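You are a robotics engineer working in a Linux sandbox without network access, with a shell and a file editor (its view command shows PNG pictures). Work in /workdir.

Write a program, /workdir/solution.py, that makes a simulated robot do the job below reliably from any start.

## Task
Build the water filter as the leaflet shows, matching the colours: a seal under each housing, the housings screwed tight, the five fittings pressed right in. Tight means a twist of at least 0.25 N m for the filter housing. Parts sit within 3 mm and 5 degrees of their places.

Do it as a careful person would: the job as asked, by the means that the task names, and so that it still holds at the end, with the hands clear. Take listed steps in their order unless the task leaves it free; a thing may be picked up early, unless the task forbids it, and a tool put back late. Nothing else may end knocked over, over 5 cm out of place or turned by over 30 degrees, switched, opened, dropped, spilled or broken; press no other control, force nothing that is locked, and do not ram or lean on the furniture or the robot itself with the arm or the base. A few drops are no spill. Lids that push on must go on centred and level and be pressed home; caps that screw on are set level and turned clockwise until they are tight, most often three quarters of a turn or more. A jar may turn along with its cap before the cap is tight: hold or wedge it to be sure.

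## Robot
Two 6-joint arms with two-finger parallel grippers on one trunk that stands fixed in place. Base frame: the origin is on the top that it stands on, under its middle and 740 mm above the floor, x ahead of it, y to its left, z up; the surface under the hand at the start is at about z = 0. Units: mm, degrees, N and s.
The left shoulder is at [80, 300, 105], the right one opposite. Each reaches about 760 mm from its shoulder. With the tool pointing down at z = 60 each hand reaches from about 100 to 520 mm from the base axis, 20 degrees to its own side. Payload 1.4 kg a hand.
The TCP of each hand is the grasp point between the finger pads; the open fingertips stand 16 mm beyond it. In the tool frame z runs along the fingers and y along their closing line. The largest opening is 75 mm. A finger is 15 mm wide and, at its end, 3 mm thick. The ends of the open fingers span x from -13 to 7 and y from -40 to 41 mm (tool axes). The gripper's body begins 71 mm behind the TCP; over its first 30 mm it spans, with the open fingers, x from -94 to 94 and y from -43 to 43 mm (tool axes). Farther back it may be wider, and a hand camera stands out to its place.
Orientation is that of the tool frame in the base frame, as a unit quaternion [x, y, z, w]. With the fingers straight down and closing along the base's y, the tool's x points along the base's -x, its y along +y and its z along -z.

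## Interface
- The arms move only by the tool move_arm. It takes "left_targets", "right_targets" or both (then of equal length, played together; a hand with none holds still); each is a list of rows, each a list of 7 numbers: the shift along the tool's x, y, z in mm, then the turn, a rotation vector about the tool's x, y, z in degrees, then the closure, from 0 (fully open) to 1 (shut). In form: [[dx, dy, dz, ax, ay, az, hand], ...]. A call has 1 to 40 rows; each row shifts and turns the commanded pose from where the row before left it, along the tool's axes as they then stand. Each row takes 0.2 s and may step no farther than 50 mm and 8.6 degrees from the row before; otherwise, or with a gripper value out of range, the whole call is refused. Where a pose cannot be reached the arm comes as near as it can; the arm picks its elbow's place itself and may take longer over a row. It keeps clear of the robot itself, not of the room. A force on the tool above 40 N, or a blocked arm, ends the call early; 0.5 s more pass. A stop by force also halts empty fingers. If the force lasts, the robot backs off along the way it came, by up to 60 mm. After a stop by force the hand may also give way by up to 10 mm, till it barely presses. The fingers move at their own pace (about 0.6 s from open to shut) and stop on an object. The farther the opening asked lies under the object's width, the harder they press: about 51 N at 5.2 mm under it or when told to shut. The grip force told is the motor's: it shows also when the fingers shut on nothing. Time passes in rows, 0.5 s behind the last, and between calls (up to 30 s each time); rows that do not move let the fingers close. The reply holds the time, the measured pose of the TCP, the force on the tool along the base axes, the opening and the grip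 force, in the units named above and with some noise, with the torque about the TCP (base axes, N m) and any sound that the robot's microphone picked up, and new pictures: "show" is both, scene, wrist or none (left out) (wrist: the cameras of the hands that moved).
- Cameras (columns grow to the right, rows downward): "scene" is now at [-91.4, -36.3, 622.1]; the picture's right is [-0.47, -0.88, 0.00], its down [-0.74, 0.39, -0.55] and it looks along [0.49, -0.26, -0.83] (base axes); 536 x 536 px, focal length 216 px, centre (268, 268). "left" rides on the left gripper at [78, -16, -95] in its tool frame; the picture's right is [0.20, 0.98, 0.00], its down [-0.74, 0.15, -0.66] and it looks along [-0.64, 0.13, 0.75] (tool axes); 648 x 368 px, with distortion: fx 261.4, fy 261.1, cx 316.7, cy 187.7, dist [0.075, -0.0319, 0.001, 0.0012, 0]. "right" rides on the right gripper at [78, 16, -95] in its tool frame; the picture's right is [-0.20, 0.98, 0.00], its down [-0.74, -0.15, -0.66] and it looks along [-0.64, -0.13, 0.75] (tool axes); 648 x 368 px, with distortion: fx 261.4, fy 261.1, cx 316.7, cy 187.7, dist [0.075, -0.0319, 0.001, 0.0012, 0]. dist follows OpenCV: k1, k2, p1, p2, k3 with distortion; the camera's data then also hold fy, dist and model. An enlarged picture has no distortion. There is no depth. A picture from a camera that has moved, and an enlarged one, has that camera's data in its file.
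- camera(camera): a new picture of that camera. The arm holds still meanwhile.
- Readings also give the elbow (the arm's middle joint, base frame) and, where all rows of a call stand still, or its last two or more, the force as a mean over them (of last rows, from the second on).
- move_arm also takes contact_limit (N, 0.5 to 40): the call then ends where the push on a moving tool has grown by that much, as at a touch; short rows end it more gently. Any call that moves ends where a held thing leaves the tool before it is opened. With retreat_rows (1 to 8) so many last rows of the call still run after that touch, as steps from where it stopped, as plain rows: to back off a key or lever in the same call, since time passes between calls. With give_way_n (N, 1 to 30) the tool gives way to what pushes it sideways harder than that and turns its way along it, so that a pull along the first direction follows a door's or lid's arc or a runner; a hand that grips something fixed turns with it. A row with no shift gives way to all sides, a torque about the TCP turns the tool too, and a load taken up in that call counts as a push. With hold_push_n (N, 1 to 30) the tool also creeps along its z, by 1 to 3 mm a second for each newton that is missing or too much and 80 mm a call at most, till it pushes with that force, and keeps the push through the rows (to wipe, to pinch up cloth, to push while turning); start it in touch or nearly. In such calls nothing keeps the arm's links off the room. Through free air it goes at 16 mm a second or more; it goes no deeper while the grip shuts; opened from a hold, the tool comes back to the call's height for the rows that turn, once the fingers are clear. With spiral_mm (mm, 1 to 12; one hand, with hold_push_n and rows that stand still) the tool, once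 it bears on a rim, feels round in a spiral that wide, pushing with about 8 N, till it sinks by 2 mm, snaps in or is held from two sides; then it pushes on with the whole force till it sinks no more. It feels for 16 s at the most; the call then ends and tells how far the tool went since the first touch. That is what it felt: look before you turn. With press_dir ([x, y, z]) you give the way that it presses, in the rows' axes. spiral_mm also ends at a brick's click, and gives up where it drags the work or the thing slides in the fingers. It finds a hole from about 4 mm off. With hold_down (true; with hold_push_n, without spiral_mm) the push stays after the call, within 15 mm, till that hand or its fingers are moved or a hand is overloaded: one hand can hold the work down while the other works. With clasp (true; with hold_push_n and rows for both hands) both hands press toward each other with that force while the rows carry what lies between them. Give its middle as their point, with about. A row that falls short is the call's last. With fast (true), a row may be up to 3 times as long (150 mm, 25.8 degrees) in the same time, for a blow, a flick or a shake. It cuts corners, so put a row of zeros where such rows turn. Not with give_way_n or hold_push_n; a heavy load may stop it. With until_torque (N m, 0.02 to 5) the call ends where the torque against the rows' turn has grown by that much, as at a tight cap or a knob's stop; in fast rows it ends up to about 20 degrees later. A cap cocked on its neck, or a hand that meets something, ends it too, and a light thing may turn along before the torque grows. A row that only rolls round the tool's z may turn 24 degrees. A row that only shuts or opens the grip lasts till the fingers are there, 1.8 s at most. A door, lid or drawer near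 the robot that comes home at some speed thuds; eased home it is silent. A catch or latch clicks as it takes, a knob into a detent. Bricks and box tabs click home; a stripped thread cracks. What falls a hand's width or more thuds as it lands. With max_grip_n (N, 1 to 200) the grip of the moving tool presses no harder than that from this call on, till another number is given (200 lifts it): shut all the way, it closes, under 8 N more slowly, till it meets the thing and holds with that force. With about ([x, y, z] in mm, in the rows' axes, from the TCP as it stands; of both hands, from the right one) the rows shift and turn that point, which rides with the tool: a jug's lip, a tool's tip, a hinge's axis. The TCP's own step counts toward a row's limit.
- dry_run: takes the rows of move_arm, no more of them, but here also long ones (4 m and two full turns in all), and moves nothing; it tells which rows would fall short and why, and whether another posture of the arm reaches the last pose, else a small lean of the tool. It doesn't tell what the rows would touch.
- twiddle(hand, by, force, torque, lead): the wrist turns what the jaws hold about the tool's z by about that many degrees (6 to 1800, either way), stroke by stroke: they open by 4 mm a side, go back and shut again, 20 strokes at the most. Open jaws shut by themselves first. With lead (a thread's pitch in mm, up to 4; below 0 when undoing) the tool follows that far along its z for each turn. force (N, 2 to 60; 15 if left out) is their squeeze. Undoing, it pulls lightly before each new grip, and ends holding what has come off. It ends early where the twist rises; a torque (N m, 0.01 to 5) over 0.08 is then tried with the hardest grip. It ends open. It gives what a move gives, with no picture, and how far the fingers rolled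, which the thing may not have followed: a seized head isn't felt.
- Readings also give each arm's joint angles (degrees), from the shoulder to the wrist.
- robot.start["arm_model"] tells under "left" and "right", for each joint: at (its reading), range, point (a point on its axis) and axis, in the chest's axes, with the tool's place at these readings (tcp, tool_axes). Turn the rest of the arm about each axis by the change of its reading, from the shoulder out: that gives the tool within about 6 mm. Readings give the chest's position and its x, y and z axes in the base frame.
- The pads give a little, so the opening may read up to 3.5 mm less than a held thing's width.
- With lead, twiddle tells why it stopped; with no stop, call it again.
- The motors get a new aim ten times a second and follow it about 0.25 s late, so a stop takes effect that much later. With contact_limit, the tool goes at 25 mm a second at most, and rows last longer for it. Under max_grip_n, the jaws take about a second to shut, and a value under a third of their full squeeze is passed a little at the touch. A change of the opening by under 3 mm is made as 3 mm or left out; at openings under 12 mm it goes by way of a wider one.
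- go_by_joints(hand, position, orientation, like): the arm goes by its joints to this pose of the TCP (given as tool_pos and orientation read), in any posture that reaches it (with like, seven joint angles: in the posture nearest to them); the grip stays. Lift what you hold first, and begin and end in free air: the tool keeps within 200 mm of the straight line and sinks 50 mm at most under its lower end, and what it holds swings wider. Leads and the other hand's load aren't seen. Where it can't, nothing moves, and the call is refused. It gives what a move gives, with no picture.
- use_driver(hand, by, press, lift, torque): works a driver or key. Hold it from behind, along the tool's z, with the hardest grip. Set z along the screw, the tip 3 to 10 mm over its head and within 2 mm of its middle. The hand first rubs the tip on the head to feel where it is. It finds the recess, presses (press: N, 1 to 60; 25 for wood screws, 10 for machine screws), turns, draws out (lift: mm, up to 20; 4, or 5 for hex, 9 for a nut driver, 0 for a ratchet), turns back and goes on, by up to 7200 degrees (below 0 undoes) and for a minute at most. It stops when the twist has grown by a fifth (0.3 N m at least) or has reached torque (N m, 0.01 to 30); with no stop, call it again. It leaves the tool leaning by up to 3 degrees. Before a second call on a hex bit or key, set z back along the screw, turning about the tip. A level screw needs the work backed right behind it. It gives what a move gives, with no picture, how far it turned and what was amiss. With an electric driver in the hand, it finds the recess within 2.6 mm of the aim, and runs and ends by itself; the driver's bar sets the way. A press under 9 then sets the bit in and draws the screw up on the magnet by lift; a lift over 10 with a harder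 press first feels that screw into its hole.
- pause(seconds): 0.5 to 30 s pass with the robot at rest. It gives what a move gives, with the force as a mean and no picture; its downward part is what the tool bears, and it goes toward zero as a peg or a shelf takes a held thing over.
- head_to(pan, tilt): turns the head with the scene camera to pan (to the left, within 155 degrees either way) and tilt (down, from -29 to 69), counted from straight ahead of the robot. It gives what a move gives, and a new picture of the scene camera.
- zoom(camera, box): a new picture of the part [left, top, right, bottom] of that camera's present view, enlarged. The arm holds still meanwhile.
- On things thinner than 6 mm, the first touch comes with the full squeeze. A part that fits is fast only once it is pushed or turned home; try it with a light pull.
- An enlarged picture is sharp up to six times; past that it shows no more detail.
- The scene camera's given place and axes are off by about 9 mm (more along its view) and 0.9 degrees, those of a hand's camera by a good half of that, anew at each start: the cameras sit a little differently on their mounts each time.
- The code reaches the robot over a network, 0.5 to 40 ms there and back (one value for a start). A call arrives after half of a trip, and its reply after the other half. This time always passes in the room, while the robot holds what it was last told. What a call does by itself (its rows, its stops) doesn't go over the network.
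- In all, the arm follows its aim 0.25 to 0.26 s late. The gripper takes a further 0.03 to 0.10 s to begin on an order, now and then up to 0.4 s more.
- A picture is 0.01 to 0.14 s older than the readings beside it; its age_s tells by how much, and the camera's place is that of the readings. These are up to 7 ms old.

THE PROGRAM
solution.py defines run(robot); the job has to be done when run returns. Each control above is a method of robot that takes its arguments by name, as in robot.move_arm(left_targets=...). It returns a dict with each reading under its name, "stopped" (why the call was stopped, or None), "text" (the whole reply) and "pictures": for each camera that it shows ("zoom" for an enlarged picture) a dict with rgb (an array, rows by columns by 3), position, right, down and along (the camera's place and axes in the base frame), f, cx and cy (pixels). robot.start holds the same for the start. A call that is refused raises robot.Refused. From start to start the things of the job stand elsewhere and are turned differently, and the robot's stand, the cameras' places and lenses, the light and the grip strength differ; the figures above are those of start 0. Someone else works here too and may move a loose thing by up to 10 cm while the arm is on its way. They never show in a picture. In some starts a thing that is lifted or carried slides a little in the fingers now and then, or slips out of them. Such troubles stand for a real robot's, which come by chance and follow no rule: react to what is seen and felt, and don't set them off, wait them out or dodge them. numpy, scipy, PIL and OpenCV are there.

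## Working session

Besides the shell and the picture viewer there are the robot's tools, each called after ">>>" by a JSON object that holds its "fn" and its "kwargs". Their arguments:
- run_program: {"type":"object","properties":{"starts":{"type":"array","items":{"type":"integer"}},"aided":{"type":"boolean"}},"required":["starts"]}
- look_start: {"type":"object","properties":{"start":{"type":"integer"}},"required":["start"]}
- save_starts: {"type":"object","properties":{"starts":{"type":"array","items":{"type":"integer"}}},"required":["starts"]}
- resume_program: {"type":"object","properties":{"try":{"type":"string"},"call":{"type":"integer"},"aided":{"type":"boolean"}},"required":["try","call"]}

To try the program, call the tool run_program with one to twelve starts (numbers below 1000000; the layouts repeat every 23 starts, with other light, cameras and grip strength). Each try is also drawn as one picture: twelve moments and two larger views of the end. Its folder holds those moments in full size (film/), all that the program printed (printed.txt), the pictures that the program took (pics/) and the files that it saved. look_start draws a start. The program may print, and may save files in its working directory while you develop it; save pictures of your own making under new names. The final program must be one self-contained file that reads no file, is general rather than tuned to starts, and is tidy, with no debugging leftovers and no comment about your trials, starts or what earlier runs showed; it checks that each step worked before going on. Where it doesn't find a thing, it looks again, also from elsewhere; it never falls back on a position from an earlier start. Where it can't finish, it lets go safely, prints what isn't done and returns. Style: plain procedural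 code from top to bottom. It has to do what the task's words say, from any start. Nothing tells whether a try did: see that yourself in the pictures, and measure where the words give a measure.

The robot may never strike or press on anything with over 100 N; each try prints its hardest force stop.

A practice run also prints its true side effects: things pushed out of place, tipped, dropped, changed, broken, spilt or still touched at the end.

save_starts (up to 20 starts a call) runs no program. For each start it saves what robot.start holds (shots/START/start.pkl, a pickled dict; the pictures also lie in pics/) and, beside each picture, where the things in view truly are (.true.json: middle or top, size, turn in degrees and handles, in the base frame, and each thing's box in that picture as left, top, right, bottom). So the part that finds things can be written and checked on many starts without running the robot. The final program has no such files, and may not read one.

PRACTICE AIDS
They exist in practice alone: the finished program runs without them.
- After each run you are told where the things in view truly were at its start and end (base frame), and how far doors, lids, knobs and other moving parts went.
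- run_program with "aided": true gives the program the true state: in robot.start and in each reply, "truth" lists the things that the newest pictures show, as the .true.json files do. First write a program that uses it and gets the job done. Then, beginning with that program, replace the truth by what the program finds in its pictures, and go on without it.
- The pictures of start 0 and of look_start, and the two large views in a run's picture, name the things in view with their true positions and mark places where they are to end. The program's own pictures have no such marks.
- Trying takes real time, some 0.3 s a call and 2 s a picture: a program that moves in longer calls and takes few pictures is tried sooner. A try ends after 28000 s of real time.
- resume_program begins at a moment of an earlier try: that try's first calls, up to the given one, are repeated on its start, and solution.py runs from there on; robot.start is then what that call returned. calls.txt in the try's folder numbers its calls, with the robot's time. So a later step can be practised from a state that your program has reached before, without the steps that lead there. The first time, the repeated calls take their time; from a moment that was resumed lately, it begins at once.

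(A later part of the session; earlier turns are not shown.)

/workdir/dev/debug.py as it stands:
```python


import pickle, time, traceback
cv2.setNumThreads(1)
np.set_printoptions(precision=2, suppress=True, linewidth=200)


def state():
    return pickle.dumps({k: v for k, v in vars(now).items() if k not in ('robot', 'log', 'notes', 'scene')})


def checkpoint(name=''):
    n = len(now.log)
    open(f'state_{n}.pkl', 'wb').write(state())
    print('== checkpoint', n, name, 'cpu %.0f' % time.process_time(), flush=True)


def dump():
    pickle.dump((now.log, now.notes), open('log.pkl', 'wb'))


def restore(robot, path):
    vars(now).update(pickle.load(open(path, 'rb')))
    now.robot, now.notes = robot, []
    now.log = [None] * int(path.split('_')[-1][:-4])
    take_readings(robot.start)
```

View /tmp/a.png

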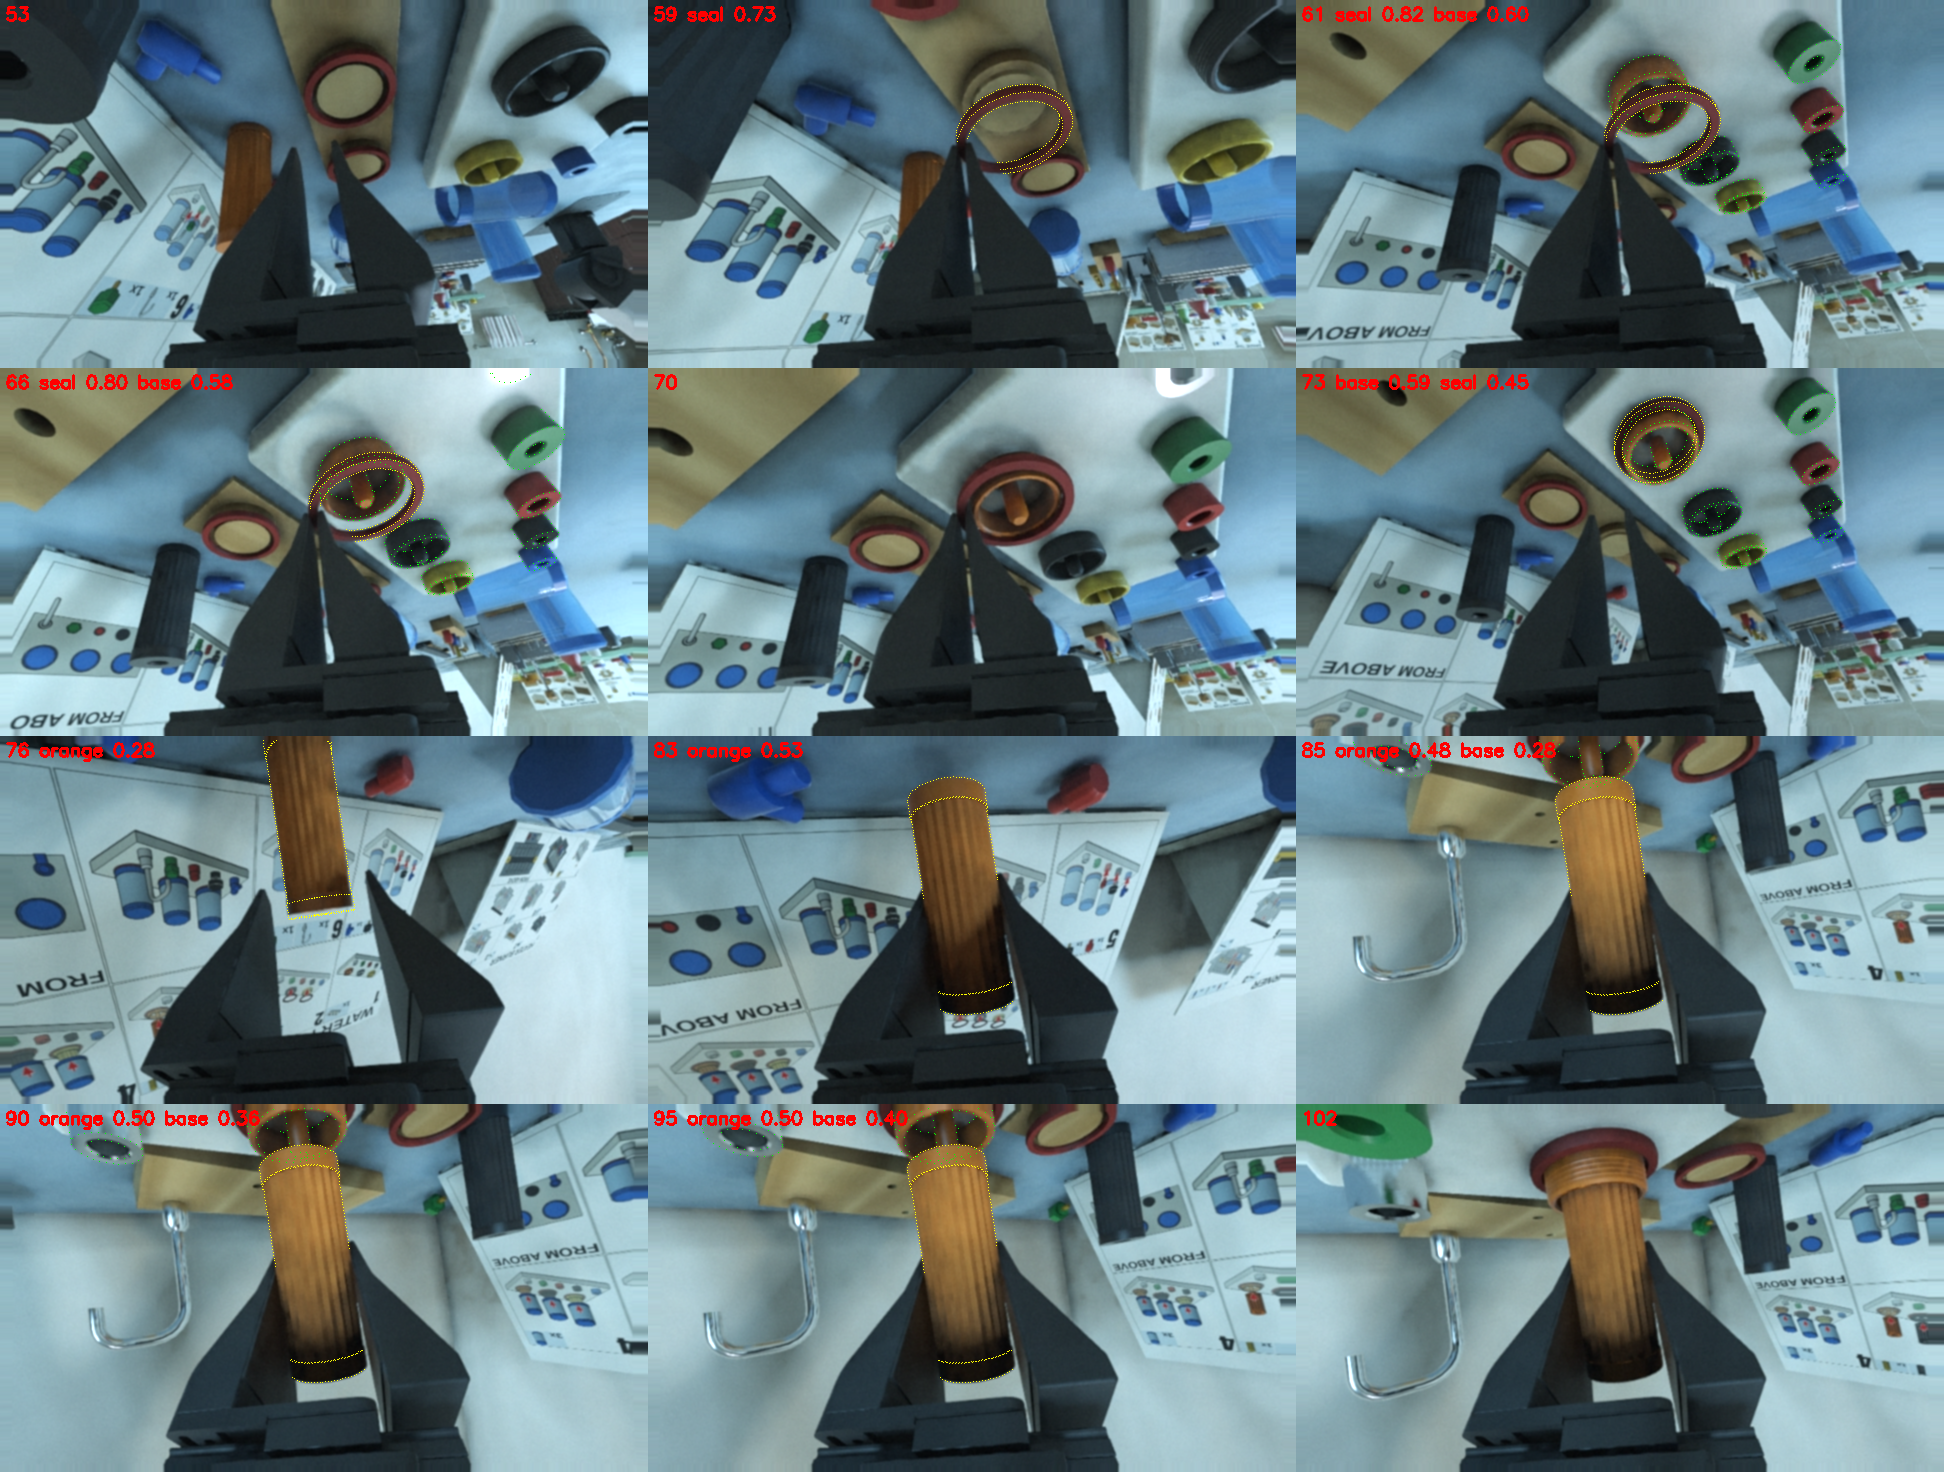

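```bash
cd /workdir; ls; wc -l src/*.py dev/*.py; cat build.py; cat src/a_geometry.py src/b_shapes.py
```

```text
build.py
dev
mont.py
pics
runs
shots
solution.py
src
start0
tab.py
  147 src/a_geometry.py
  149 src/b_shapes.py
  207 src/c_vision.py
   87 src/d_body.py
  123 src/e_paths.py
  171 src/f_motion.py
  133 src/g_survey.py
   69 src/h_calibrate.py
   71 src/i_grasps.py
   65 src/j_handling.py
   42 dev/L.py
   36 dev/M.py
   40 dev/armfit.py
   21 dev/ba.py
   31 dev/base0.py
    8 dev/crops.py
   26 dev/debug.py
   22 dev/fake.py
   19 dev/fitbase.py
   44 dev/fitparts.py
   20 dev/fitparts2.py
   18 dev/fits.py
   22 dev/k0.py
   51 dev/kin0.py
   34 dev/parts0.py
   25 dev/stiff.py
   14 dev/truth.py
   84 dev/vis0.py
 1779 total
import sys,glob
final='--final' in sys.argv
extra=[a for a in sys.argv[1:] if not a.startswith('--')]
src=''.join(open(f).read() for f in sorted(glob.glob('/workdir/src/*.py')) if not(extra and 'z_run' in f))
if final:
    src=''.join(l for l in src.splitlines(True) if not l.rstrip().endswith('#dbg'))
else:
    src=src.replace('import cv2\n','import os\nos.environ["OMP_NUM_THREADS"]=os.environ["OPENBLAS_NUM_THREADS"]="1"\nimport cv2\n',1)+open('/workdir/dev/debug.py').read()
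for f in extra: src+='\n'+open(f).read()
open('/workdir/solution.py','w').write(src)
compile(src,'solution.py','exec');print(len(src.splitlines()),'lines')
"""Builds the water filter: seals, cartridges, housings and fittings, in the leaflet's order.

Units are mm, rad and N. A pose is a 4x4 matrix; most helpers also take stacks of them.
"""
from types import SimpleNamespace

import cv2
import numpy as np
from scipy.optimize import least_squares
from scipy.sparse.csgraph import dijkstra
from scipy.spatial.transform import Rotation

DEG = np.pi / 180
UP = np.array([0., 0., 1.])
RNG = np.random.default_rng(0)
now = SimpleNamespace()  # the robot, its arms and what is known of the table


# ---------------------------------------------------------------- poses

def unit(v):
    return v / np.maximum(np.linalg.norm(v, axis=-1, keepdims=True), 1e-12)


def size(v):
    return np.linalg.norm(v, axis=-1)


def wrap(angle):
    return (angle + np.pi) % (2 * np.pi) - np.pi


def shift(x, y, z):
    x, y, z = np.broadcast_arrays(x, y, z)
    T = np.zeros(x.shape + (4, 4)) + np.eye(4)
    T[..., 0, 3], T[..., 1, 3], T[..., 2, 3] = x, y, z
    return T


def turn(axis, angle):
    angle = np.asarray(angle, float)
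    i, j = (axis + 1) % 3, (axis + 2) % 3
    T = np.zeros(angle.shape + (4, 4)) + np.eye(4)
    T[..., i, i] = T[..., j, j] = np.cos(angle)
    T[..., j, i] = np.sin(angle)
    T[..., i, j] = -T[..., j, i]
    return T


def inv(T):
    S = np.zeros_like(T) + np.eye(4)
    S[..., :3, :3] = np.swapaxes(T[..., :3, :3], -1, -2)
    S[..., :3, 3:] = -S[..., :3, :3] @ T[..., :3, 3:]
    return S


def apply(T, points):
    return np.asarray(points, float) @ T[:3, :3].T + T[:3, 3]


def twist(v):
    """The pose made of a shift v[:3] and a rotation vector v[3:]."""
    v = np.array(v, float)
    T = shift(v[..., 0], v[..., 1], v[..., 2])
    T[..., :3, :3] = Rotation.from_rotvec(v[..., 3:].reshape(-1, 3)).as_matrix().reshape(v.shape[:-1] + (3, 3))
    return T


def untwist(T):
    w = Rotation.from_matrix(T[..., :3, :3].reshape(-1, 3, 3)).as_rotvec().reshape(T.shape[:-2] + (3,))
    return np.concatenate([T[..., :3, 3], w], -1)


def levelled(T):
    """The nearest pose that stands flat on the table."""
    return shift(T[0, 3], T[1, 3], 0) @ turn(2, np.arctan2(T[1, 0], T[0, 0]))


def raised(T, height):
    return shift(0, 0, height) @ T


def angle_between(a, b):
    return np.arccos(np.clip((a * b).sum(-1), -1, 1))


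# ---------------------------------------------------------------- the arms

SIDE = {'right': 1, 'left': -1}
AXES = [2, 1, 1, 1, 2, 0]
LINKS = [shift(0, 0, 0), shift(20, 0, 105), shift(0, 0, 264), shift(245, 0, 60), shift(74, 0, 0), shift(0, 0, 0)]
TOOL = shift(166.3, 0, -44) @ turn(1, 90 * DEG)
LOW = np.radians([-140, -88, -88, -88, -88, -118])
HIGH = np.radians([140, 118, 85, 88, 88, 118])
MASSES = [(1, 1.5, (0, 0, 130)), (2, 1., (120, 0, 50)), (3, .45, (50, 0, 30)), (4, .4, (20, 0, 0)), (5, .7, (80, 0, -20))]
PARK = np.radians([0, -30, -20, 50, 0, 0])


def frames(hand, q):
    """The frames of the six joints and of the tool."""
    T, out = shift(60, -300 * SIDE[hand], 0), []
    for i in range(6):
        T = T @ LINKS[i] @ turn(AXES[i], q[..., i])
        out.append(T)
    return out + [T @ TOOL]


def forward(hand, q):
    return frames(hand, q)[6]


def inverse(hand, T):
    """Joint angles for tool poses, and the room left to the nearest limit (below 0: out of reach)."""
    x, y, z = T[..., :3, 0], T[..., :3, 1], T[..., :3, 2]
    wrist = T[..., :3, 3] - 166.3 * z - 44 * x - [60, -300 * SIDE[hand], 105]
    q1 = np.arctan2(wrist[..., 1], wrist[..., 0])
    c, s = np.cos(q1), np.sin(q1)
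    q5 = np.arcsin(np.clip(z[..., 1] * c - z[..., 0] * s, -1, 1))
    pitch = np.arctan2(-z[..., 2], z[..., 0] * c + z[..., 1] * s)
    radius = size(wrist[..., :2])
    out, high = radius - 20 - 74 * np.cos(pitch), wrist[..., 2] + 74 * np.sin(pitch)
    span, fore = np.hypot(out, high), np.hypot(245, 60)
    at_shoulder = (264 ** 2 + span ** 2 - fore ** 2) / (2 * 264 * span)
    at_elbow = (264 ** 2 + fore ** 2 - span ** 2) / (2 * 264 * fore)
    q2 = np.arctan2(out, high) - np.arccos(np.clip(at_shoulder, -1, 1))
    q3 = np.pi / 2 - np.arccos(np.clip(at_elbow, -1, 1)) + np.arctan2(60, 245)
    top = np.stack([np.sin(pitch) * c, np.sin(pitch) * s, np.cos(pitch)], -1)
    q6 = np.arctan2((y * top).sum(-1), -(x * top).sum(-1))
    q = np.stack([q1, q2, q3, wrap(pitch - q2 - q3), q5, q6], -1)
    room = np.minimum(np.minimum(q - LOW, HIGH - q).min(-1), (radius - 50) / 300)
    return q, np.where(abs(at_shoulder) > 1, -1, np.minimum(room, 78 * DEG - abs(q5)))


def jacobian(hand, q, point):
    """How a point on the tool (m) and the tool's turn (rad) follow each joint; a row for each joint."""
    F = frames(hand, q)
    axes = np.stack([F[i][..., :3, AXES[i]] for i in range(6)], -2)
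    arms = np.stack([point - F[i][..., :3, 3] for i in range(6)], -2)
    return np.concatenate([np.cross(axes, arms) / 1000, axes], -1)


def gravity_load(hand, q):
    """The torque of the arm's own weight on each joint, in N m."""
    F, load = frames(hand, q), np.zeros(q.shape)
    for link, mass, centre in MASSES:
        load[..., :link + 1] -= 9.81 * mass * jacobian(hand, q, F[link][..., :3, :] @ (*centre, 1))[..., :link + 1, 2]
    return load


# ---------------------------------------------------------------- the things of the job

# Colours as log(R/G), log(B/G) and a range of log brightness, all counted from the table's.
TINTS = {'table': (0, 0, -.62, .6), 'white': (.17, -.15, -.3, 2), 'black': (.1, -.05, -4, -.7),
         'red': (.85, -.17, -2, 2), 'orange': (.68, -.74, -2, 2), 'yellow': (.24, -.86, -2, 2),
         'wood': (.39, -.49, -2, 2), 'green': (-.42, -.55, -2, 2), 'blue': (-.27, .36, -2, 2),
         'clear': (-.16, .17, -.5, 2)}
COLOURS = list(TINTS) + ['brass', 'chrome']
LOOKS_LIKE = {'brass': dict(wood=1, yellow=1, orange=1), 'clear': dict(blue=1), 'blue': dict(clear=.4),
              'yellow': dict(wood=.5), 'orange': dict(wood=.5), 'chrome': dict.fromkeys(TINTS, 1)}
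MATCH = np.array([[LOOKS_LIKE.get(colour, {}).get(tint, tint == colour) for tint in TINTS] for colour in COLOURS], 'f')


def quads(rings, colour):
    faces = np.stack([rings[:-1, :-1], rings[:-1, 1:], rings[1:, 1:], rings[1:, :-1]], 2).reshape(-1, 4, 3)
    return faces, np.full(len(faces), COLOURS.index(colour))


def lathe(profile, colour, T=np.eye(4), sides=24):
    r, z = np.array(profile, float).T[..., None]
    a = np.linspace(0, 2 * np.pi, sides + 1)
    return quads(apply(T, np.stack([r * np.cos(a), r * np.sin(a), z + 0 * a], -1)), colour)


def block(low, high, colour):
    square = [(1, 0), (1, 1), (0, 1), (0, 0), (1, 0)]
    rings = np.array([[(.5, .5, 0)] * 5, [(*s, 0) for s in square], [(*s, 1) for s in square], [(.5, .5, 1)] * 5])
    return quads(low + rings * np.subtract(high, low), colour)


def tube(path, radius, colour):
    """A pipe along a path in the y-z plane."""
    steps = unit(np.diff(path, axis=0))
    side = np.cross(unit(np.r_[steps[:1], steps[1:] + steps[:-1], steps[-1:]]), [1, 0, 0])
    a = np.linspace(0, 2 * np.pi, 17)[:, None]
    rings = path[:, None] + radius * (np.cos(a) * [1, 0, 0] + np.sin(a) * side[:, None])
    return quads(np.r_[0 * rings[:1] + path[0], rings, 0 * rings[:1] + path[-1]], colour)


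def mesh(*pieces):
    """Faces with their normals and colours, and the edges between them."""
    faces, colour = (np.concatenate(x) for x in zip(*pieces))
    normal = unit(np.cross(faces[:, 2] - faces[:, 0], faces[:, 3] - faces[:, 1]))
    corners, waiting, shared = np.round(faces * 50 + .123).astype(int), {}, []
    for face in range(len(faces)):
        for k in range(4):
            a, b = corners[face, k].tobytes(), corners[face, (k + 1) % 4].tobytes()
            if a != b and (b, a) in waiting:
                shared.append((face, k, waiting.pop((b, a))))
            else:
                waiting[a, b] = face
    one, k, other = np.array(shared).T
    return dict(faces=faces, normal=normal, colour=colour, one=one, other=other,
                start=faces[one, k], end=faces[one, (k + 1) % 4],
                crease=((normal[one] * normal[other]).sum(1) < .65) | (colour[one] != colour[other]))


def can(radius, z0, z1, T=np.eye(4)):
    """A cylinder as an obstacle: its pose and half sizes."""
    return T @ shift(0, 0, (z0 + z1) / 2), np.array([radius, (z1 - z0) / 2])


def box(low, high):
    return shift(*np.add(low, high) / 2), np.subtract(high, low) / 2


def stem(radius):
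    return [(0, 0), (radius - .8, 0), (radius, .8), (radius, 15)]


def shape(pieces, solids, keys, anchor, least, grain, rests, grips=(), is_round=True):
    """A kind of thing. Its z axis points up when it is mounted, from its lowest point.

    It is sought as a patch of a key colour, of at least that area, round its anchor, in steps of grain.
    rests are the ways it can lie, as (tilt, spin) in degrees; grips are the ways to hold it, as
    (width, heights, how far beyond the TCP, spin, how far aside).
    """
    m = mesh(*pieces)
    points = np.concatenate([m['start'] + k / 6 * (m['end'] - m['start']) for k in range(7)])
    poses = [turn(1, tilt * DEG) @ turn(2, spin * DEG) for tilt, spin in rests]
    m.update(solids=solids, keys=[COLOURS.index(key) for key in keys.split()], anchor=np.array(anchor, float), least=least, grain=grain,
             grips=grips, round=is_round, centre=np.array([0, 0, points[:, 2].max() / 2]), height=points[:, 2].max(),
             reach=size(np.ptp(points, axis=0)) / 2, dots=points[np.unique(points // 12, axis=0, return_index=True)[1]],
             rests=[shift(0, 0, -apply(T, points)[:, 2].min()) @ T for T in poses])
    return m


def cartridge(colour):
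    profile = [(5.6, 0), (18.1, 0), (18.1, 8), (17.6, 8.1), (17.6, 86.9), (18.1, 87), (18.1, 95), (5.6, 95), (5.6, 0)]
    return shape([lathe(profile, colour, sides=32)], [can(18, 0, 95)], colour, (0, 0, 60), 600, 5,
                 [(0, 0), (90, 0)], [(36, (50, 66, 82), (0,), 0, 0)])


NECKS = {colour: shift(87 * (k - 1), 30.5, 0) for k, colour in enumerate(['yellow', 'black', 'orange'])}
SOCKETS = {name: (shift(54 * (k - 2), -45.45, 0), colour, bore) for k, (name, colour, bore) in enumerate(
    [('elbow', 'blue', 5.05), ('gauge', 'black', 4.65), ('bung', 'red', 6.), ('knob', 'green', 3.75), ('spout', 'chrome', 6.9)])}
DECK, NECK_TOP, SPIGOT_TOP, SOCKET_TOP = 30., 44.8, 53., 47.8
NOZZLE = shift(0, 0, 31) @ turn(0, 90 * DEG)
BEND = np.linspace(0, np.pi, 13)
SWAN = np.r_[[(0, 0, 35)], np.c_[0 * BEND, 30 * np.cos(BEND) - 30, 100.5 + 30 * np.sin(BEND)], [(0, -60, 90)]]

SHAPES = {
    'base': shape(
        [lathe([(19.5, DECK), (22.7, DECK), (22.7, NECK_TOP), (19.5, NECK_TOP), (19.5, DECK)], colour, T, 32)
         for colour, T in NECKS.items()]
        + [lathe([(4.95, DECK), (4.95, 50), (3, SPIGOT_TOP), (0, SPIGOT_TOP)], colour, T, 16) for colour, T in NECKS.items()]
        + [lathe([(11.45, DECK), (11.45, SOCKET_TOP), (bore, SOCKET_TOP), (bore, DECK)], colour, T)
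           for T, colour, bore in SOCKETS.values()],
        [box((-135, -68, 0), (135, 68, DECK))] + [can(22.7, 0, NECK_TOP, T) for T in NECKS.values()]
        + [can(5, 0, SPIGOT_TOP, T) for T in NECKS.values()] + [can(11.5, 0, SOCKET_TOP, T) for T, _, _ in SOCKETS.values()],
        'red', (0, -45.45, 42), 150, 3.5, [], is_round=False),
    'rack': shape([block((-113, -47.5, 0), (113, 47.5, 20), 'wood')], [box((-113, -47.5, 0), (113, 47.5, 20))],
                  'wood', (0, 0, 20), 7000, 11, [(0, 0)], is_round=False),
    'board': shape([block((-120, -33, 0), (120, 33, 5), 'wood')],
                   [box((-120, -33, 0), (120, 33, 5))] + [can(26, 0, 16, shift(x, 0, 0)) for x in (-87, 0, 87)],
                   'wood', (0, 0, 5), 3000, 11, [(0, 0)], is_round=False),
    'seal': shape([lathe([(24.3, 0), (29, 0), (29, 5), (24.3, 5), (24.3, 0)], 'red', sides=32)], [can(29, 0, 5)],
                  'red', (0, 0, 5), 150, 2.2, [(0, 0)], [(58, (2.5,), (7, 10), 0, 0)]),
    'yellow': cartridge('yellow'), 'black': cartridge('black'), 'orange': cartridge('orange'),
    'housing': shape(
        [lathe([(24.1, 14), (24.1, 0), (28.4, 0), (28.4, 14), (27.8, 14.1)], 'blue', sides=32),
         lathe([(27.8, 14.1), (27.8, 92)], 'clear', sides=32),
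         lathe([(27.8, 92), (27.8, 103), (24.7, 106), (0, 106)], 'blue', sides=32),
         lathe([(0, 92), (24.1, 92), (24.1, 14)], 'clear', sides=32)],
        [can(28.3, 0, 106)], 'blue', (0, 0, 99), 350, 6, [(0, 0), (90, 0), (180, 0)], [(56, (50, 70, 92), (0,), 0, 0)]),
    'elbow': shape(
        [lathe(stem(4.75) + [(8.9, 15), (8.9, 36.6), (5.9, 41), (0, 41)], 'blue'),
         lathe([(6.3, 0), (6.3, 23.2), (5.4, 24.2), (0, 24.2)], 'blue', NOZZLE)],
        [can(4.75, 0, 15), can(9, 15, 41), can(6.3, 0, 24.2, NOZZLE)], 'blue', (0, 0, 29), 120, 2.5,
        [(90, 0), (90, 180)], [(33, (31,), (6, 10, 12.5), spin, aside) for spin, aside in ((0, -7.6), (180, 7.6))]
        + [(18, (28,), (2, 8), spin, 0) for spin in (90, 270)], False),
    'gauge': shape(
        [lathe(stem(4.25) + [(6, 15), (6, 21)], 'brass'), lathe([(6, 21), (17, 21), (17, 37), (15.3, 37)], 'black', sides=32),
         lathe([(15.3, 37), (0, 37)], 'white', sides=32)],
        [can(5, 0, 21), can(17, 21, 37)], 'black white', (0, 0, 27), 100, 2.5, [(0, 0), (90, 0), (58, 0), (180, 0)], [(34, (29, 32), (3, 8, 11), 0, 0)]),
    'bung': shape([lathe(stem(5.45) + [(10, 15), (10, 29.5), (7.5, 32), (0, 32)], 'red')],
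                  [can(5.5, 0, 15), can(10.3, 15, 32)], 'red', (0, 0, 22), 100, 2.5, [(90, 0), (72, 0), (0, 0), (180, 0)], [(20.5, (22, 25), (6, 10, 12.5), 0, 0)]),
    'knob': shape(
        [lathe(stem(3.3), 'brass'), lathe([(3.3, 15), (8.9, 15), (8.9, 21), (0, 21)], 'green'),
         lathe([(0, 21), (15, 21), (15, 34.3), (12.1, 38), (0, 38)], 'green', sides=6)],
        [can(3.3, 0, 15), can(9, 15, 21), can(15, 21, 38)], 'green', (0, 0, 29), 150, 3,
        [(90, 0), (90, 30), (60, 0), (60, 30), (180, 0)], [(28, (28,), (3, 7, 11), 0, 0)]),
    'spout': shape([lathe(stem(6.5) + [(10, 15), (10, 32), (7, 35), (0, 35)], 'chrome'), tube(SWAN, 5.5, 'chrome')],
                   [can(6.5, 0, 15), can(10, 15, 35), can(5.5, 35, 110), box((-5.5, -65, 100), (5.5, 0, 136))], 'chrome', (0, 0, 25), 100, 3,
                   [(90, 0), (90, 180)], [(11, (50, 75, 100, 120), (0, 8), spin, 0) for spin in (90, 270)], False),
}
SHAPES['base']['rests'] = [np.eye(4)]
```

```bash
cd /workdir; cat src/c_vision.py src/d_body.py
```

```text
# ---------------------------------------------------------------- pictures

def camera_pose(raw):
    pose = shift(*raw['position'])
    pose[:3, :3] = Rotation.from_matrix(np.c_[raw['right'], raw['down'], raw['along']]).as_matrix()
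    return pose


def picture(raw):
    """An undistorted picture with a colour label for each pixel; 'known' marks what has been accounted for."""
    rgb, f, centre = raw['rgb'], raw['f'], np.array([raw['cx'], raw['cy']]) - .5
    if 'dist' in raw:
        lens, ideal = (np.array([[f, 0, centre[0]], [0, fy, centre[1]], [0, 0, 1]]) for fy in (raw['fy'], f))
        maps = cv2.initUndistortRectifyMap(lens, np.array(raw['dist'], float), None, ideal, rgb.shape[1::-1], cv2.CV_32FC1)
        rgb = cv2.remap(rgb, *maps, cv2.INTER_CUBIC, borderMode=cv2.BORDER_REPLICATE)
    image = cv2.GaussianBlur(rgb.astype('f'), (0, 0), .7)
    log = np.log(cv2.GaussianBlur(image, (0, 0), .7) + 4)
    tint = np.dstack([log[..., 0] - log[..., 1], log[..., 2] - log[..., 1], log.max(2)])
    some, table = tint[::4, ::4].reshape(-1, 3), np.array([-.28, .11, 4.7], 'f')
    for _ in range(3):
        like = (size(some[:, :2] - table[:2]) < .1) & (some[:, 2] > 4.1)
        if like.mean() > .06:
            table = (np.median(some[like], 0) * 3 + [-.28, .11, 4.7]).astype('f') / 4
    u, v, light = cv2.split(tint - table)
    label, best = np.zeros(u.shape, np.uint8), np.full(u.shape, np.inf, 'f')
    for k, (u0, v0, dark, bright) in enumerate(TINTS.values()):
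        miss = (u - u0) ** 2 + (v - v0) ** 2 + (light - np.clip(light, dark, bright)) ** 2
        label[miss < best] = k
        best = np.minimum(best, miss)
    return dict(image=image, label=label, f=f, centre=centre, pose=camera_pose(raw), screens=[], known=np.zeros_like(label))


def pixel(p, points):
    return points[..., :2] / np.maximum(points[..., 2:], 1) * p['f'] + p['centre']


def labels(p, uv, layer='label'):
    flat = uv.reshape(len(uv), -1, 2).astype('f')
    return cv2.remap(p[layer], flat, None, cv2.INTER_NEAREST).reshape(uv.shape[:-1])


def in_view(p, uv, border=4):
    return ((uv > border) & (uv < np.array(p['label'].shape[::-1]) - 1 - border)).all(-1)


def on_plane(p, uv, z):
    """Where the rays through the pixels uv come down to the height z."""
    ray = np.concatenate([(uv - p['centre']) / p['f'], np.ones(uv.shape[:-1] + (1,))], -1) @ p['pose'][:3, :3].T
    return p['pose'][:3, 3] + ray * (z - p['pose'][2, 3]) / np.minimum(ray[..., 2:], -1e-3)


def screen(p, faces):
    """Those of the faces, given in the camera's frame, that can hide something: their planes and boxes."""
    normal = np.cross(faces[:, 2] - faces[:, 0], faces[:, 3] - faces[:, 1])
    level = (normal * faces[:, 0]).sum(1)
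    front = (level < 0) & (faces[..., 2].max(1) > 1)
    faces, uv = faces[front], pixel(p, faces[front])
    sides = np.cross(faces, np.roll(faces, -1, 1))
    return np.concatenate([normal[front, None], sides], 1), level[front], uv.min(1), uv.max(1)


def hidden(p, points, screens):
    """Which points, given in the camera's frame, lie behind one of the screens."""
    behind, uv, nearer = np.zeros(len(points), bool), pixel(p, points), points - .4 * unit(points)
    for planes, level, low, high in screens:
        near = (low < uv.max(0, initial=0)).all(1) & (high > uv.min(0, initial=9999)).all(1)
        if near.any():
            reach = (planes[near].reshape(-1, 3) @ nearer.T).reshape(near.sum(), 5, -1)
            behind |= ((reach[:, 0] < level[near, None]) & (reach[:, 1:].max(1) <= 0)).any(0)
    return behind


def outline(m, T, p, count=220):
    """Points on the visible edges of mesh m at pose T in the camera's frame, with their outward normals."""
    facing = ((inv(T)[:3, 3] - m['faces'][:, 0]) * m['normal']).sum(1) > 0
    one, other = facing[m['one']], facing[m['other']]
    edge = np.nonzero((one != other) | (one & m['crease']))[0]
    a, b = apply(T, m['start'][edge]), apply(T, m['end'][edge])
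    along = pixel(p, b) - pixel(p, a)
    ends = np.r_[0, np.cumsum(size(along) * (a[:, 2] > 15) * (b[:, 2] > 15) * in_view(p, pixel(p, (a + b) / 2), -300))]
    step = np.clip(ends[-1] / count, 2.5, 9 if count > 100 else 99)
    marks = np.arange(step / 2, ends[-1], step)
    k = np.searchsorted(ends, marks) - 1
    edge, points = edge[k], a[k] + ((marks - ends[k]) / (ends[k + 1] - ends[k]))[:, None] * (b - a)[k]
    normal = unit(along[k])[:, ::-1] * [-1, 1] * np.where(one[edge], 1, -1)[:, None]
    own = ~hidden(p, points, [screen(p, apply(T, m['faces'][facing]))])
    seen = own & in_view(p, pixel(p, points)) & ~hidden(p, points, p['screens'] if count > 100 else [])
    edge = edge[seen]
    return dict(points=apply(inv(T), points[seen]), normal=normal[seen], rim=(one != other)[edge], step=step,
                colour=m['colour'][np.where(one, m['one'], m['other'])[edge]], share=seen.sum() / max(own.sum(), 1))


def find_edges(p, uv, c, reach):
    """For each point of an outline: the offset to the likeliest edge across it, and how sure that is."""
    h = max(.5, reach / 14)
    s = np.arange(-reach - 2 * h, reach + 2.1 * h, h)
    line = (uv[:, None] + c['normal'][:, None] * s[:, None]).astype('f')
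    aside = (c['normal'][:, None, ::-1] * [1, -1]).astype('f')
    values = sum(cv2.remap(p['image'], line + k * aside, None, cv2.INTER_LINEAR, borderMode=cv2.BORDER_REPLICATE) for k in (-1, 0, 1))
    slope = size(values[:, 2:] - values[:, :-2]) / (6 * h)
    depth = c['normal'][:, None] * max(2, reach / 5)
    inside, outside = (MATCH[c['colour'][:, None], labels(p, line[:, 2:-2] + k * depth)] for k in (-1, 1))
    fit = (.12 + .88 * inside) * (1 - .4 * outside * c['rim'][:, None])
    peak = (slope[:, 1:-1] >= slope[:, :-2]) & (slope[:, 1:-1] > slope[:, 2:])
    best = (np.sqrt(slope[:, 1:-1]) * peak * fit * np.exp(-(s[2:-2] / reach) ** 2)).argmax(1)
    row = np.arange(len(best))
    before, at, after = (slope[row, best + k] for k in range(3))
    offset = s[best + 2] + h * np.clip(.5 * (before - after) / np.minimum(before - 2 * at + after, -1e-6), -1, 1)
    return offset, np.clip((at - 1.2) / 4, 0, 1) * peak[row, best] * (.2 + .8 * inside[row, best])


def belief(T, centre, spread, spins=False):
    """Information on a thing's own twist, from spreads (mm, degrees) along the axes that T is given in."""
    R = T[:3, :3]
    A = np.block([[R, R @ np.cross(np.eye(3), centre).T], [np.zeros((3, 3)), R]])
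    A[:, 5] *= not spins
    A /= (np.array(spread) * [1, 1, 1, DEG, DEG, DEG])[:, None]
    return A.T @ A


def track(m, T, p, reaches, prior=np.zeros((6, 6)), believed=None):
    """Fits mesh m to the picture's edges, from pose T in the camera's frame; reaches are search widths in mm.

    Returns the pose, the share of the outline that was found, and the information on the pose.
    """
    believed, score, info = T if believed is None else believed, 0., np.zeros((6, 6))
    for reach in reaches:
        c = outline(m, T, p)
        if len(c['points']) < 12:
            return T, 0., np.zeros((6, 6))
        points, normal = c['points'], c['normal']
        at = apply(T, points)
        scale = p['f'] / np.median(at[:, 2])
        offset, sure = find_edges(p, pixel(p, at), c, max(reach * scale, 2))
        target = (pixel(p, at) * normal).sum(1) + offset
        slack = max(.7, .3 * scale, reach * scale / 4)
        for _ in range(4):
            at = apply(T, points)
            miss = target - (pixel(p, at) * normal).sum(1)
            pull = np.c_[normal, -(normal * at[:, :2]).sum(1) / at[:, 2]] * p['f'] / at[:, 2:] @ T[:3, :3]
            J = np.c_[pull, np.cross(points, pull)]
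            weight = sure / (1 + (miss / slack) ** 2) ** 2
            JW = J.T * weight * min(1, c['step'] / 4) / (1 + (.3 * scale) ** 2)
            info = JW @ J
            damping = np.diag([.02] * 3 + [100] * 3)
            T = T @ twist(np.linalg.solve(info + prior + damping, JW @ miss - prior @ untwist(inv(believed) @ T)))
        score = np.average(sure * np.exp(-(miss / slack / 1.5) ** 2), weights=1 + c['rim'])
    return T, score * min(1, .4 + 1.2 * c['share']), info


def settle(kind, T, p, reaches, spread=(50, 50, .5, 1, 1, 90)):
    """Fits a thing that rests near the pose T; poses are in the base frame."""
    m, view = SHAPES[kind], inv(p['pose'])
    T, score, _ = track(m, view @ T, p, reaches, belief(T, m['centre'], spread, m['round']))
    return score, p['pose'] @ T


def patches(m, key, p, near, within):
    """Groups of pixels where a thing's anchor may be, going by its colour."""
    mask = (MATCH[key] == 1).astype(np.uint8)[p['label']] > p['known']
    mask = cv2.morphologyEx(mask.astype(np.uint8), cv2.MORPH_OPEN, np.ones((3, 3), np.uint8))
    _, groups, stats, middles = cv2.connectedComponentsWithStats(mask)
    spots = on_plane(p, middles, m['anchor'][2] / 2)
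    scales = p['f'] / np.maximum(apply(inv(p['pose']), spots)[:, 2], 30)
    areas = stats[1:, 4] / scales[1:] ** 2
    for k in np.nonzero((areas > m['least']) & (areas < 30 * m['reach'] ** 2))[0] + 1:
        v, u = np.nonzero(groups[stats[k, 1]:, stats[k, 0]:][:stats[k, 3], :stats[k, 2]] == k)
        area = np.zeros(stats[k, 3:1:-1], np.uint8)
        cv2.fillConvexPoly(area, cv2.convexHull(np.c_[u, v].astype(np.int32)), 1)
        step = max(1, int(m['grain'] * scales[k] * .8))
        uv = np.argwhere(area[::step, ::step])[:, ::-1] * step + stats[k, :2]
        uv = uv[size(on_plane(p, uv, m['anchor'][2] / 2)[:, :2] - near[:2]) < within + m['anchor'][2] / 2]
        for piece in np.array_split(uv, 1 + len(uv) // 800)[:4]:
            if len(piece):
                yield piece


def detect(kind, p, near, within, floors=(0,), tries=8, loose=.5):
    """Likely poses of a thing in a picture, with their scores, the best first."""
    m, view, guesses = SHAPES[kind], inv(p['pose']), []
    for uv in [uv for key in m['keys'] for uv in patches(m, key, p, near, within)]:
        for rest in [shift(0, 0, floor) @ rest for floor in floors for rest in m['rests']]:
            steps = 1 if m['round'] and abs(rest[2, 2]) > .99 else int(np.clip(m['reach'] * 3 / m['grain'], 18, 72))
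            spots = on_plane(p, uv, apply(rest, m['anchor'])[2])
            middle = spots.mean(0)
            moves = ((spots - middle) @ view[:3, :3].T)[:, None]
            for yaw in np.arange(steps) * 2 * np.pi / steps:
                T = turn(2, yaw) @ rest
                T = shift(*middle - apply(T, m['anchor'])) @ T
                c = outline(m, view @ T, p, 70)
                if c['rim'].sum() > 10:
                    at = (apply(view @ T, c['points']) + moves).astype('f')
                    edge, depth = pixel(p, at), c['normal'] * m['grain'] * .7 * p['f'] / at[0, 0, 2]
                    inside, outside = (MATCH[c['colour'], labels(p, edge + k * depth)] for k in (-1, 1))
                    fit = np.maximum(inside * (1 - .7 * outside * c['rim']), .4 * labels(p, edge - depth, 'known')).mean(1)
                    guesses.append((fit.max(), shift(*spots[fit.argmax()] - middle) @ T))
    found, tried = [], []
    for fit, T in sorted(guesses, key=lambda g: -g[0]):
        if fit < .25 or len(tried) >= tries:
            break
        close = [S for S in tried if size(apply(S, m['centre']) - apply(T, m['centre'])) < m['reach'] * .6]
        if len(close) < 4 and all(size(untwist(inv(S) @ T)[3:]) > 25 * DEG for S in close):
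            tried.append(T)
            found.append(settle(kind, T, p, m['grain'] * np.array([2.2, 1.5, 1, .6, .3]), (50, 50, loose, loose, loose, 90)))
    return sorted(found, key=lambda g: -g[0])


# ---------------------------------------------------------------- the robot's body and what it must keep off

# The finger along the tool's z: where its sloping edge lies and how thick it is.
FINGER_Z = np.array([-62, -50, -40, -20, 0, 16.])
FINGER_BACK = np.array([-94, -92, -62, -38, -20, -7.5])
FINGER_THICK = np.array([27, 27, 22, 14, 8, 3.])


def finger_balls():
    balls = []
    for z in (14.5, 10, 4, -3, -11, -20, -31, -43, -53):
        r, back = np.interp(z, FINGER_Z, FINGER_THICK) / 2, np.interp(z, FINGER_Z, FINGER_BACK)
        count = int(np.ceil((7 - back - 2 * r) / max(1.7 * r, 6))) + 1
        balls += [(x, r, z, r) for x in np.linspace(back + r, 7 - r, count)]
    return np.array(balls)


FINGER = finger_balls()
PALM = np.array([(x, y, -73, 13) for x in (-83, -57, -30, -4) for y in (-32, 0, 32)]
                + [(-44, 0, z, 32) for z in (-105, -135, -166)]
                + [(-75, 0, -92, 19), (10, 5, -103, 8), (35, 9, -101, 8), (58, 13, -99, 8), (83, 17, -99, 18)])
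ARM = [(1, (0, 0, z), 38) for z in (0, 55, 105, 155, 205)] + [(1, (0, 0, 264), 52), (2, (35, 0, 45), 52)] \
    + [(2, (x, 0, 60), 35) for x in (95, 145, 195)] + [(2, (245, 0, 60), 44), (3, (35, 0, 45), 36), (3, (74, 0, 60), 42)]
FIXTURES = [can(30, 0, 450, turn(1, -17 * DEG)), can(56, 0, 14), can(42, 0, 50)] + [
    solid for y in (-300, 300) for solid in (box((24, y - 100, 0), (96, y + 100, 8)), can(44, 0, 70, shift(60, y, 0)))]


def hand_balls(hand, opening):
    """Balls (x, y, z, radius) that fill the hand, in the tool's frame; the fingers come first."""
    finger = FINGER + [0, opening / 2, 0, 0]
    return np.r_[finger, finger * [1, -1, 1, 1], PALM * [1, SIDE[hand], 1, 1]]


def body_balls(hand, q, balls):
    """Centres and radii of the given balls on the tool and of the arm's balls, for a stack of postures."""
    F = frames(hand, q)
    arm = np.stack([F[link][..., :3, :] @ (*centre, 1) for link, centre, _ in ARM], -2)
    tool = balls[:, :3] @ np.swapaxes(F[6][..., :3, :3], -1, -2) + F[6][..., None, :3, 3]
    return np.concatenate([tool, arm], -2), np.r_[balls[:, 3], [r for _, _, r in ARM]]


def hand_faces(opening):
    """The hand as its own camera sees it, a little oversize, in the tool's frame."""
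    faces = [block((-94, -50, -84), (11, 50, -61), 'black')[0]]
    for side in (1, -1):
        rings = np.array([[(9, -.8, z), (9, t + 2.5, z), (x - 2, t + 2.5, z), (x - 2, -.8, z), (9, -.8, z)]
                          for z, x, t in zip(FINGER_Z + [0, 0, 0, 0, 0, 3], FINGER_BACK, FINGER_THICK)])
        rings = np.r_[rings, 0 * rings[:1] + rings[-1].mean(0)] + [0, opening / 2, 0]
        faces.append(quads(rings * [1, side, 1], 'black')[0][:, ::side])
    return np.concatenate(faces)


def distance(solid, points):
    T, half = solid
    local = (points - T[:3, 3]) @ T[:3, :3]
    if len(half) == 1:
        return size(local) - half[0]
    if len(half) == 2:
        local = np.stack([size(local[..., :2]), local[..., 2]], -1)
    over = abs(local) - half
    return size(np.maximum(over, 0)) + np.minimum(over.max(-1), 0)


def solids_of(kind, T):
    return [(T @ S, half) for S, half in SHAPES[kind]['solids']]


def cover(p, centres, radii, mask):
    """Marks in mask where balls lie in the picture."""
    ring = np.array([(np.cos(a), np.sin(a)) for a in np.arange(12) * np.pi / 6])
    for centre, r in zip(apply(inv(p['pose']), centres), radii):
        if centre[2] > r + 20:
            across = unit(np.cross(centre, (0, 1, 0)))
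            rim = centre + 1.04 * r * ring @ np.array([across, np.cross(unit(centre), across)])
            cv2.fillConvexPoly(mask, np.clip(pixel(p, rim), -9000, 9000).astype(np.int32), 1)


def cover_solids(p, solids, margin, mask):
    a = np.arange(16) * np.pi / 8
    for T, half in solids:
        h = half + margin
        foot = h[0] * np.c_[np.cos(a), np.sin(a)] if len(h) == 2 else h[:2] * [(1, 1), (1, -1), (-1, 1), (-1, -1)]
        corners = apply(inv(p['pose']) @ T, [(x, y, z) for x, y in foot for z in (-h[-1], h[-1])])
        if corners[:, 2].min() > 20:
            cv2.fillConvexPoly(mask, cv2.convexHull(np.clip(pixel(p, corners), -9000, 9000).astype(np.int32)), 1)
```

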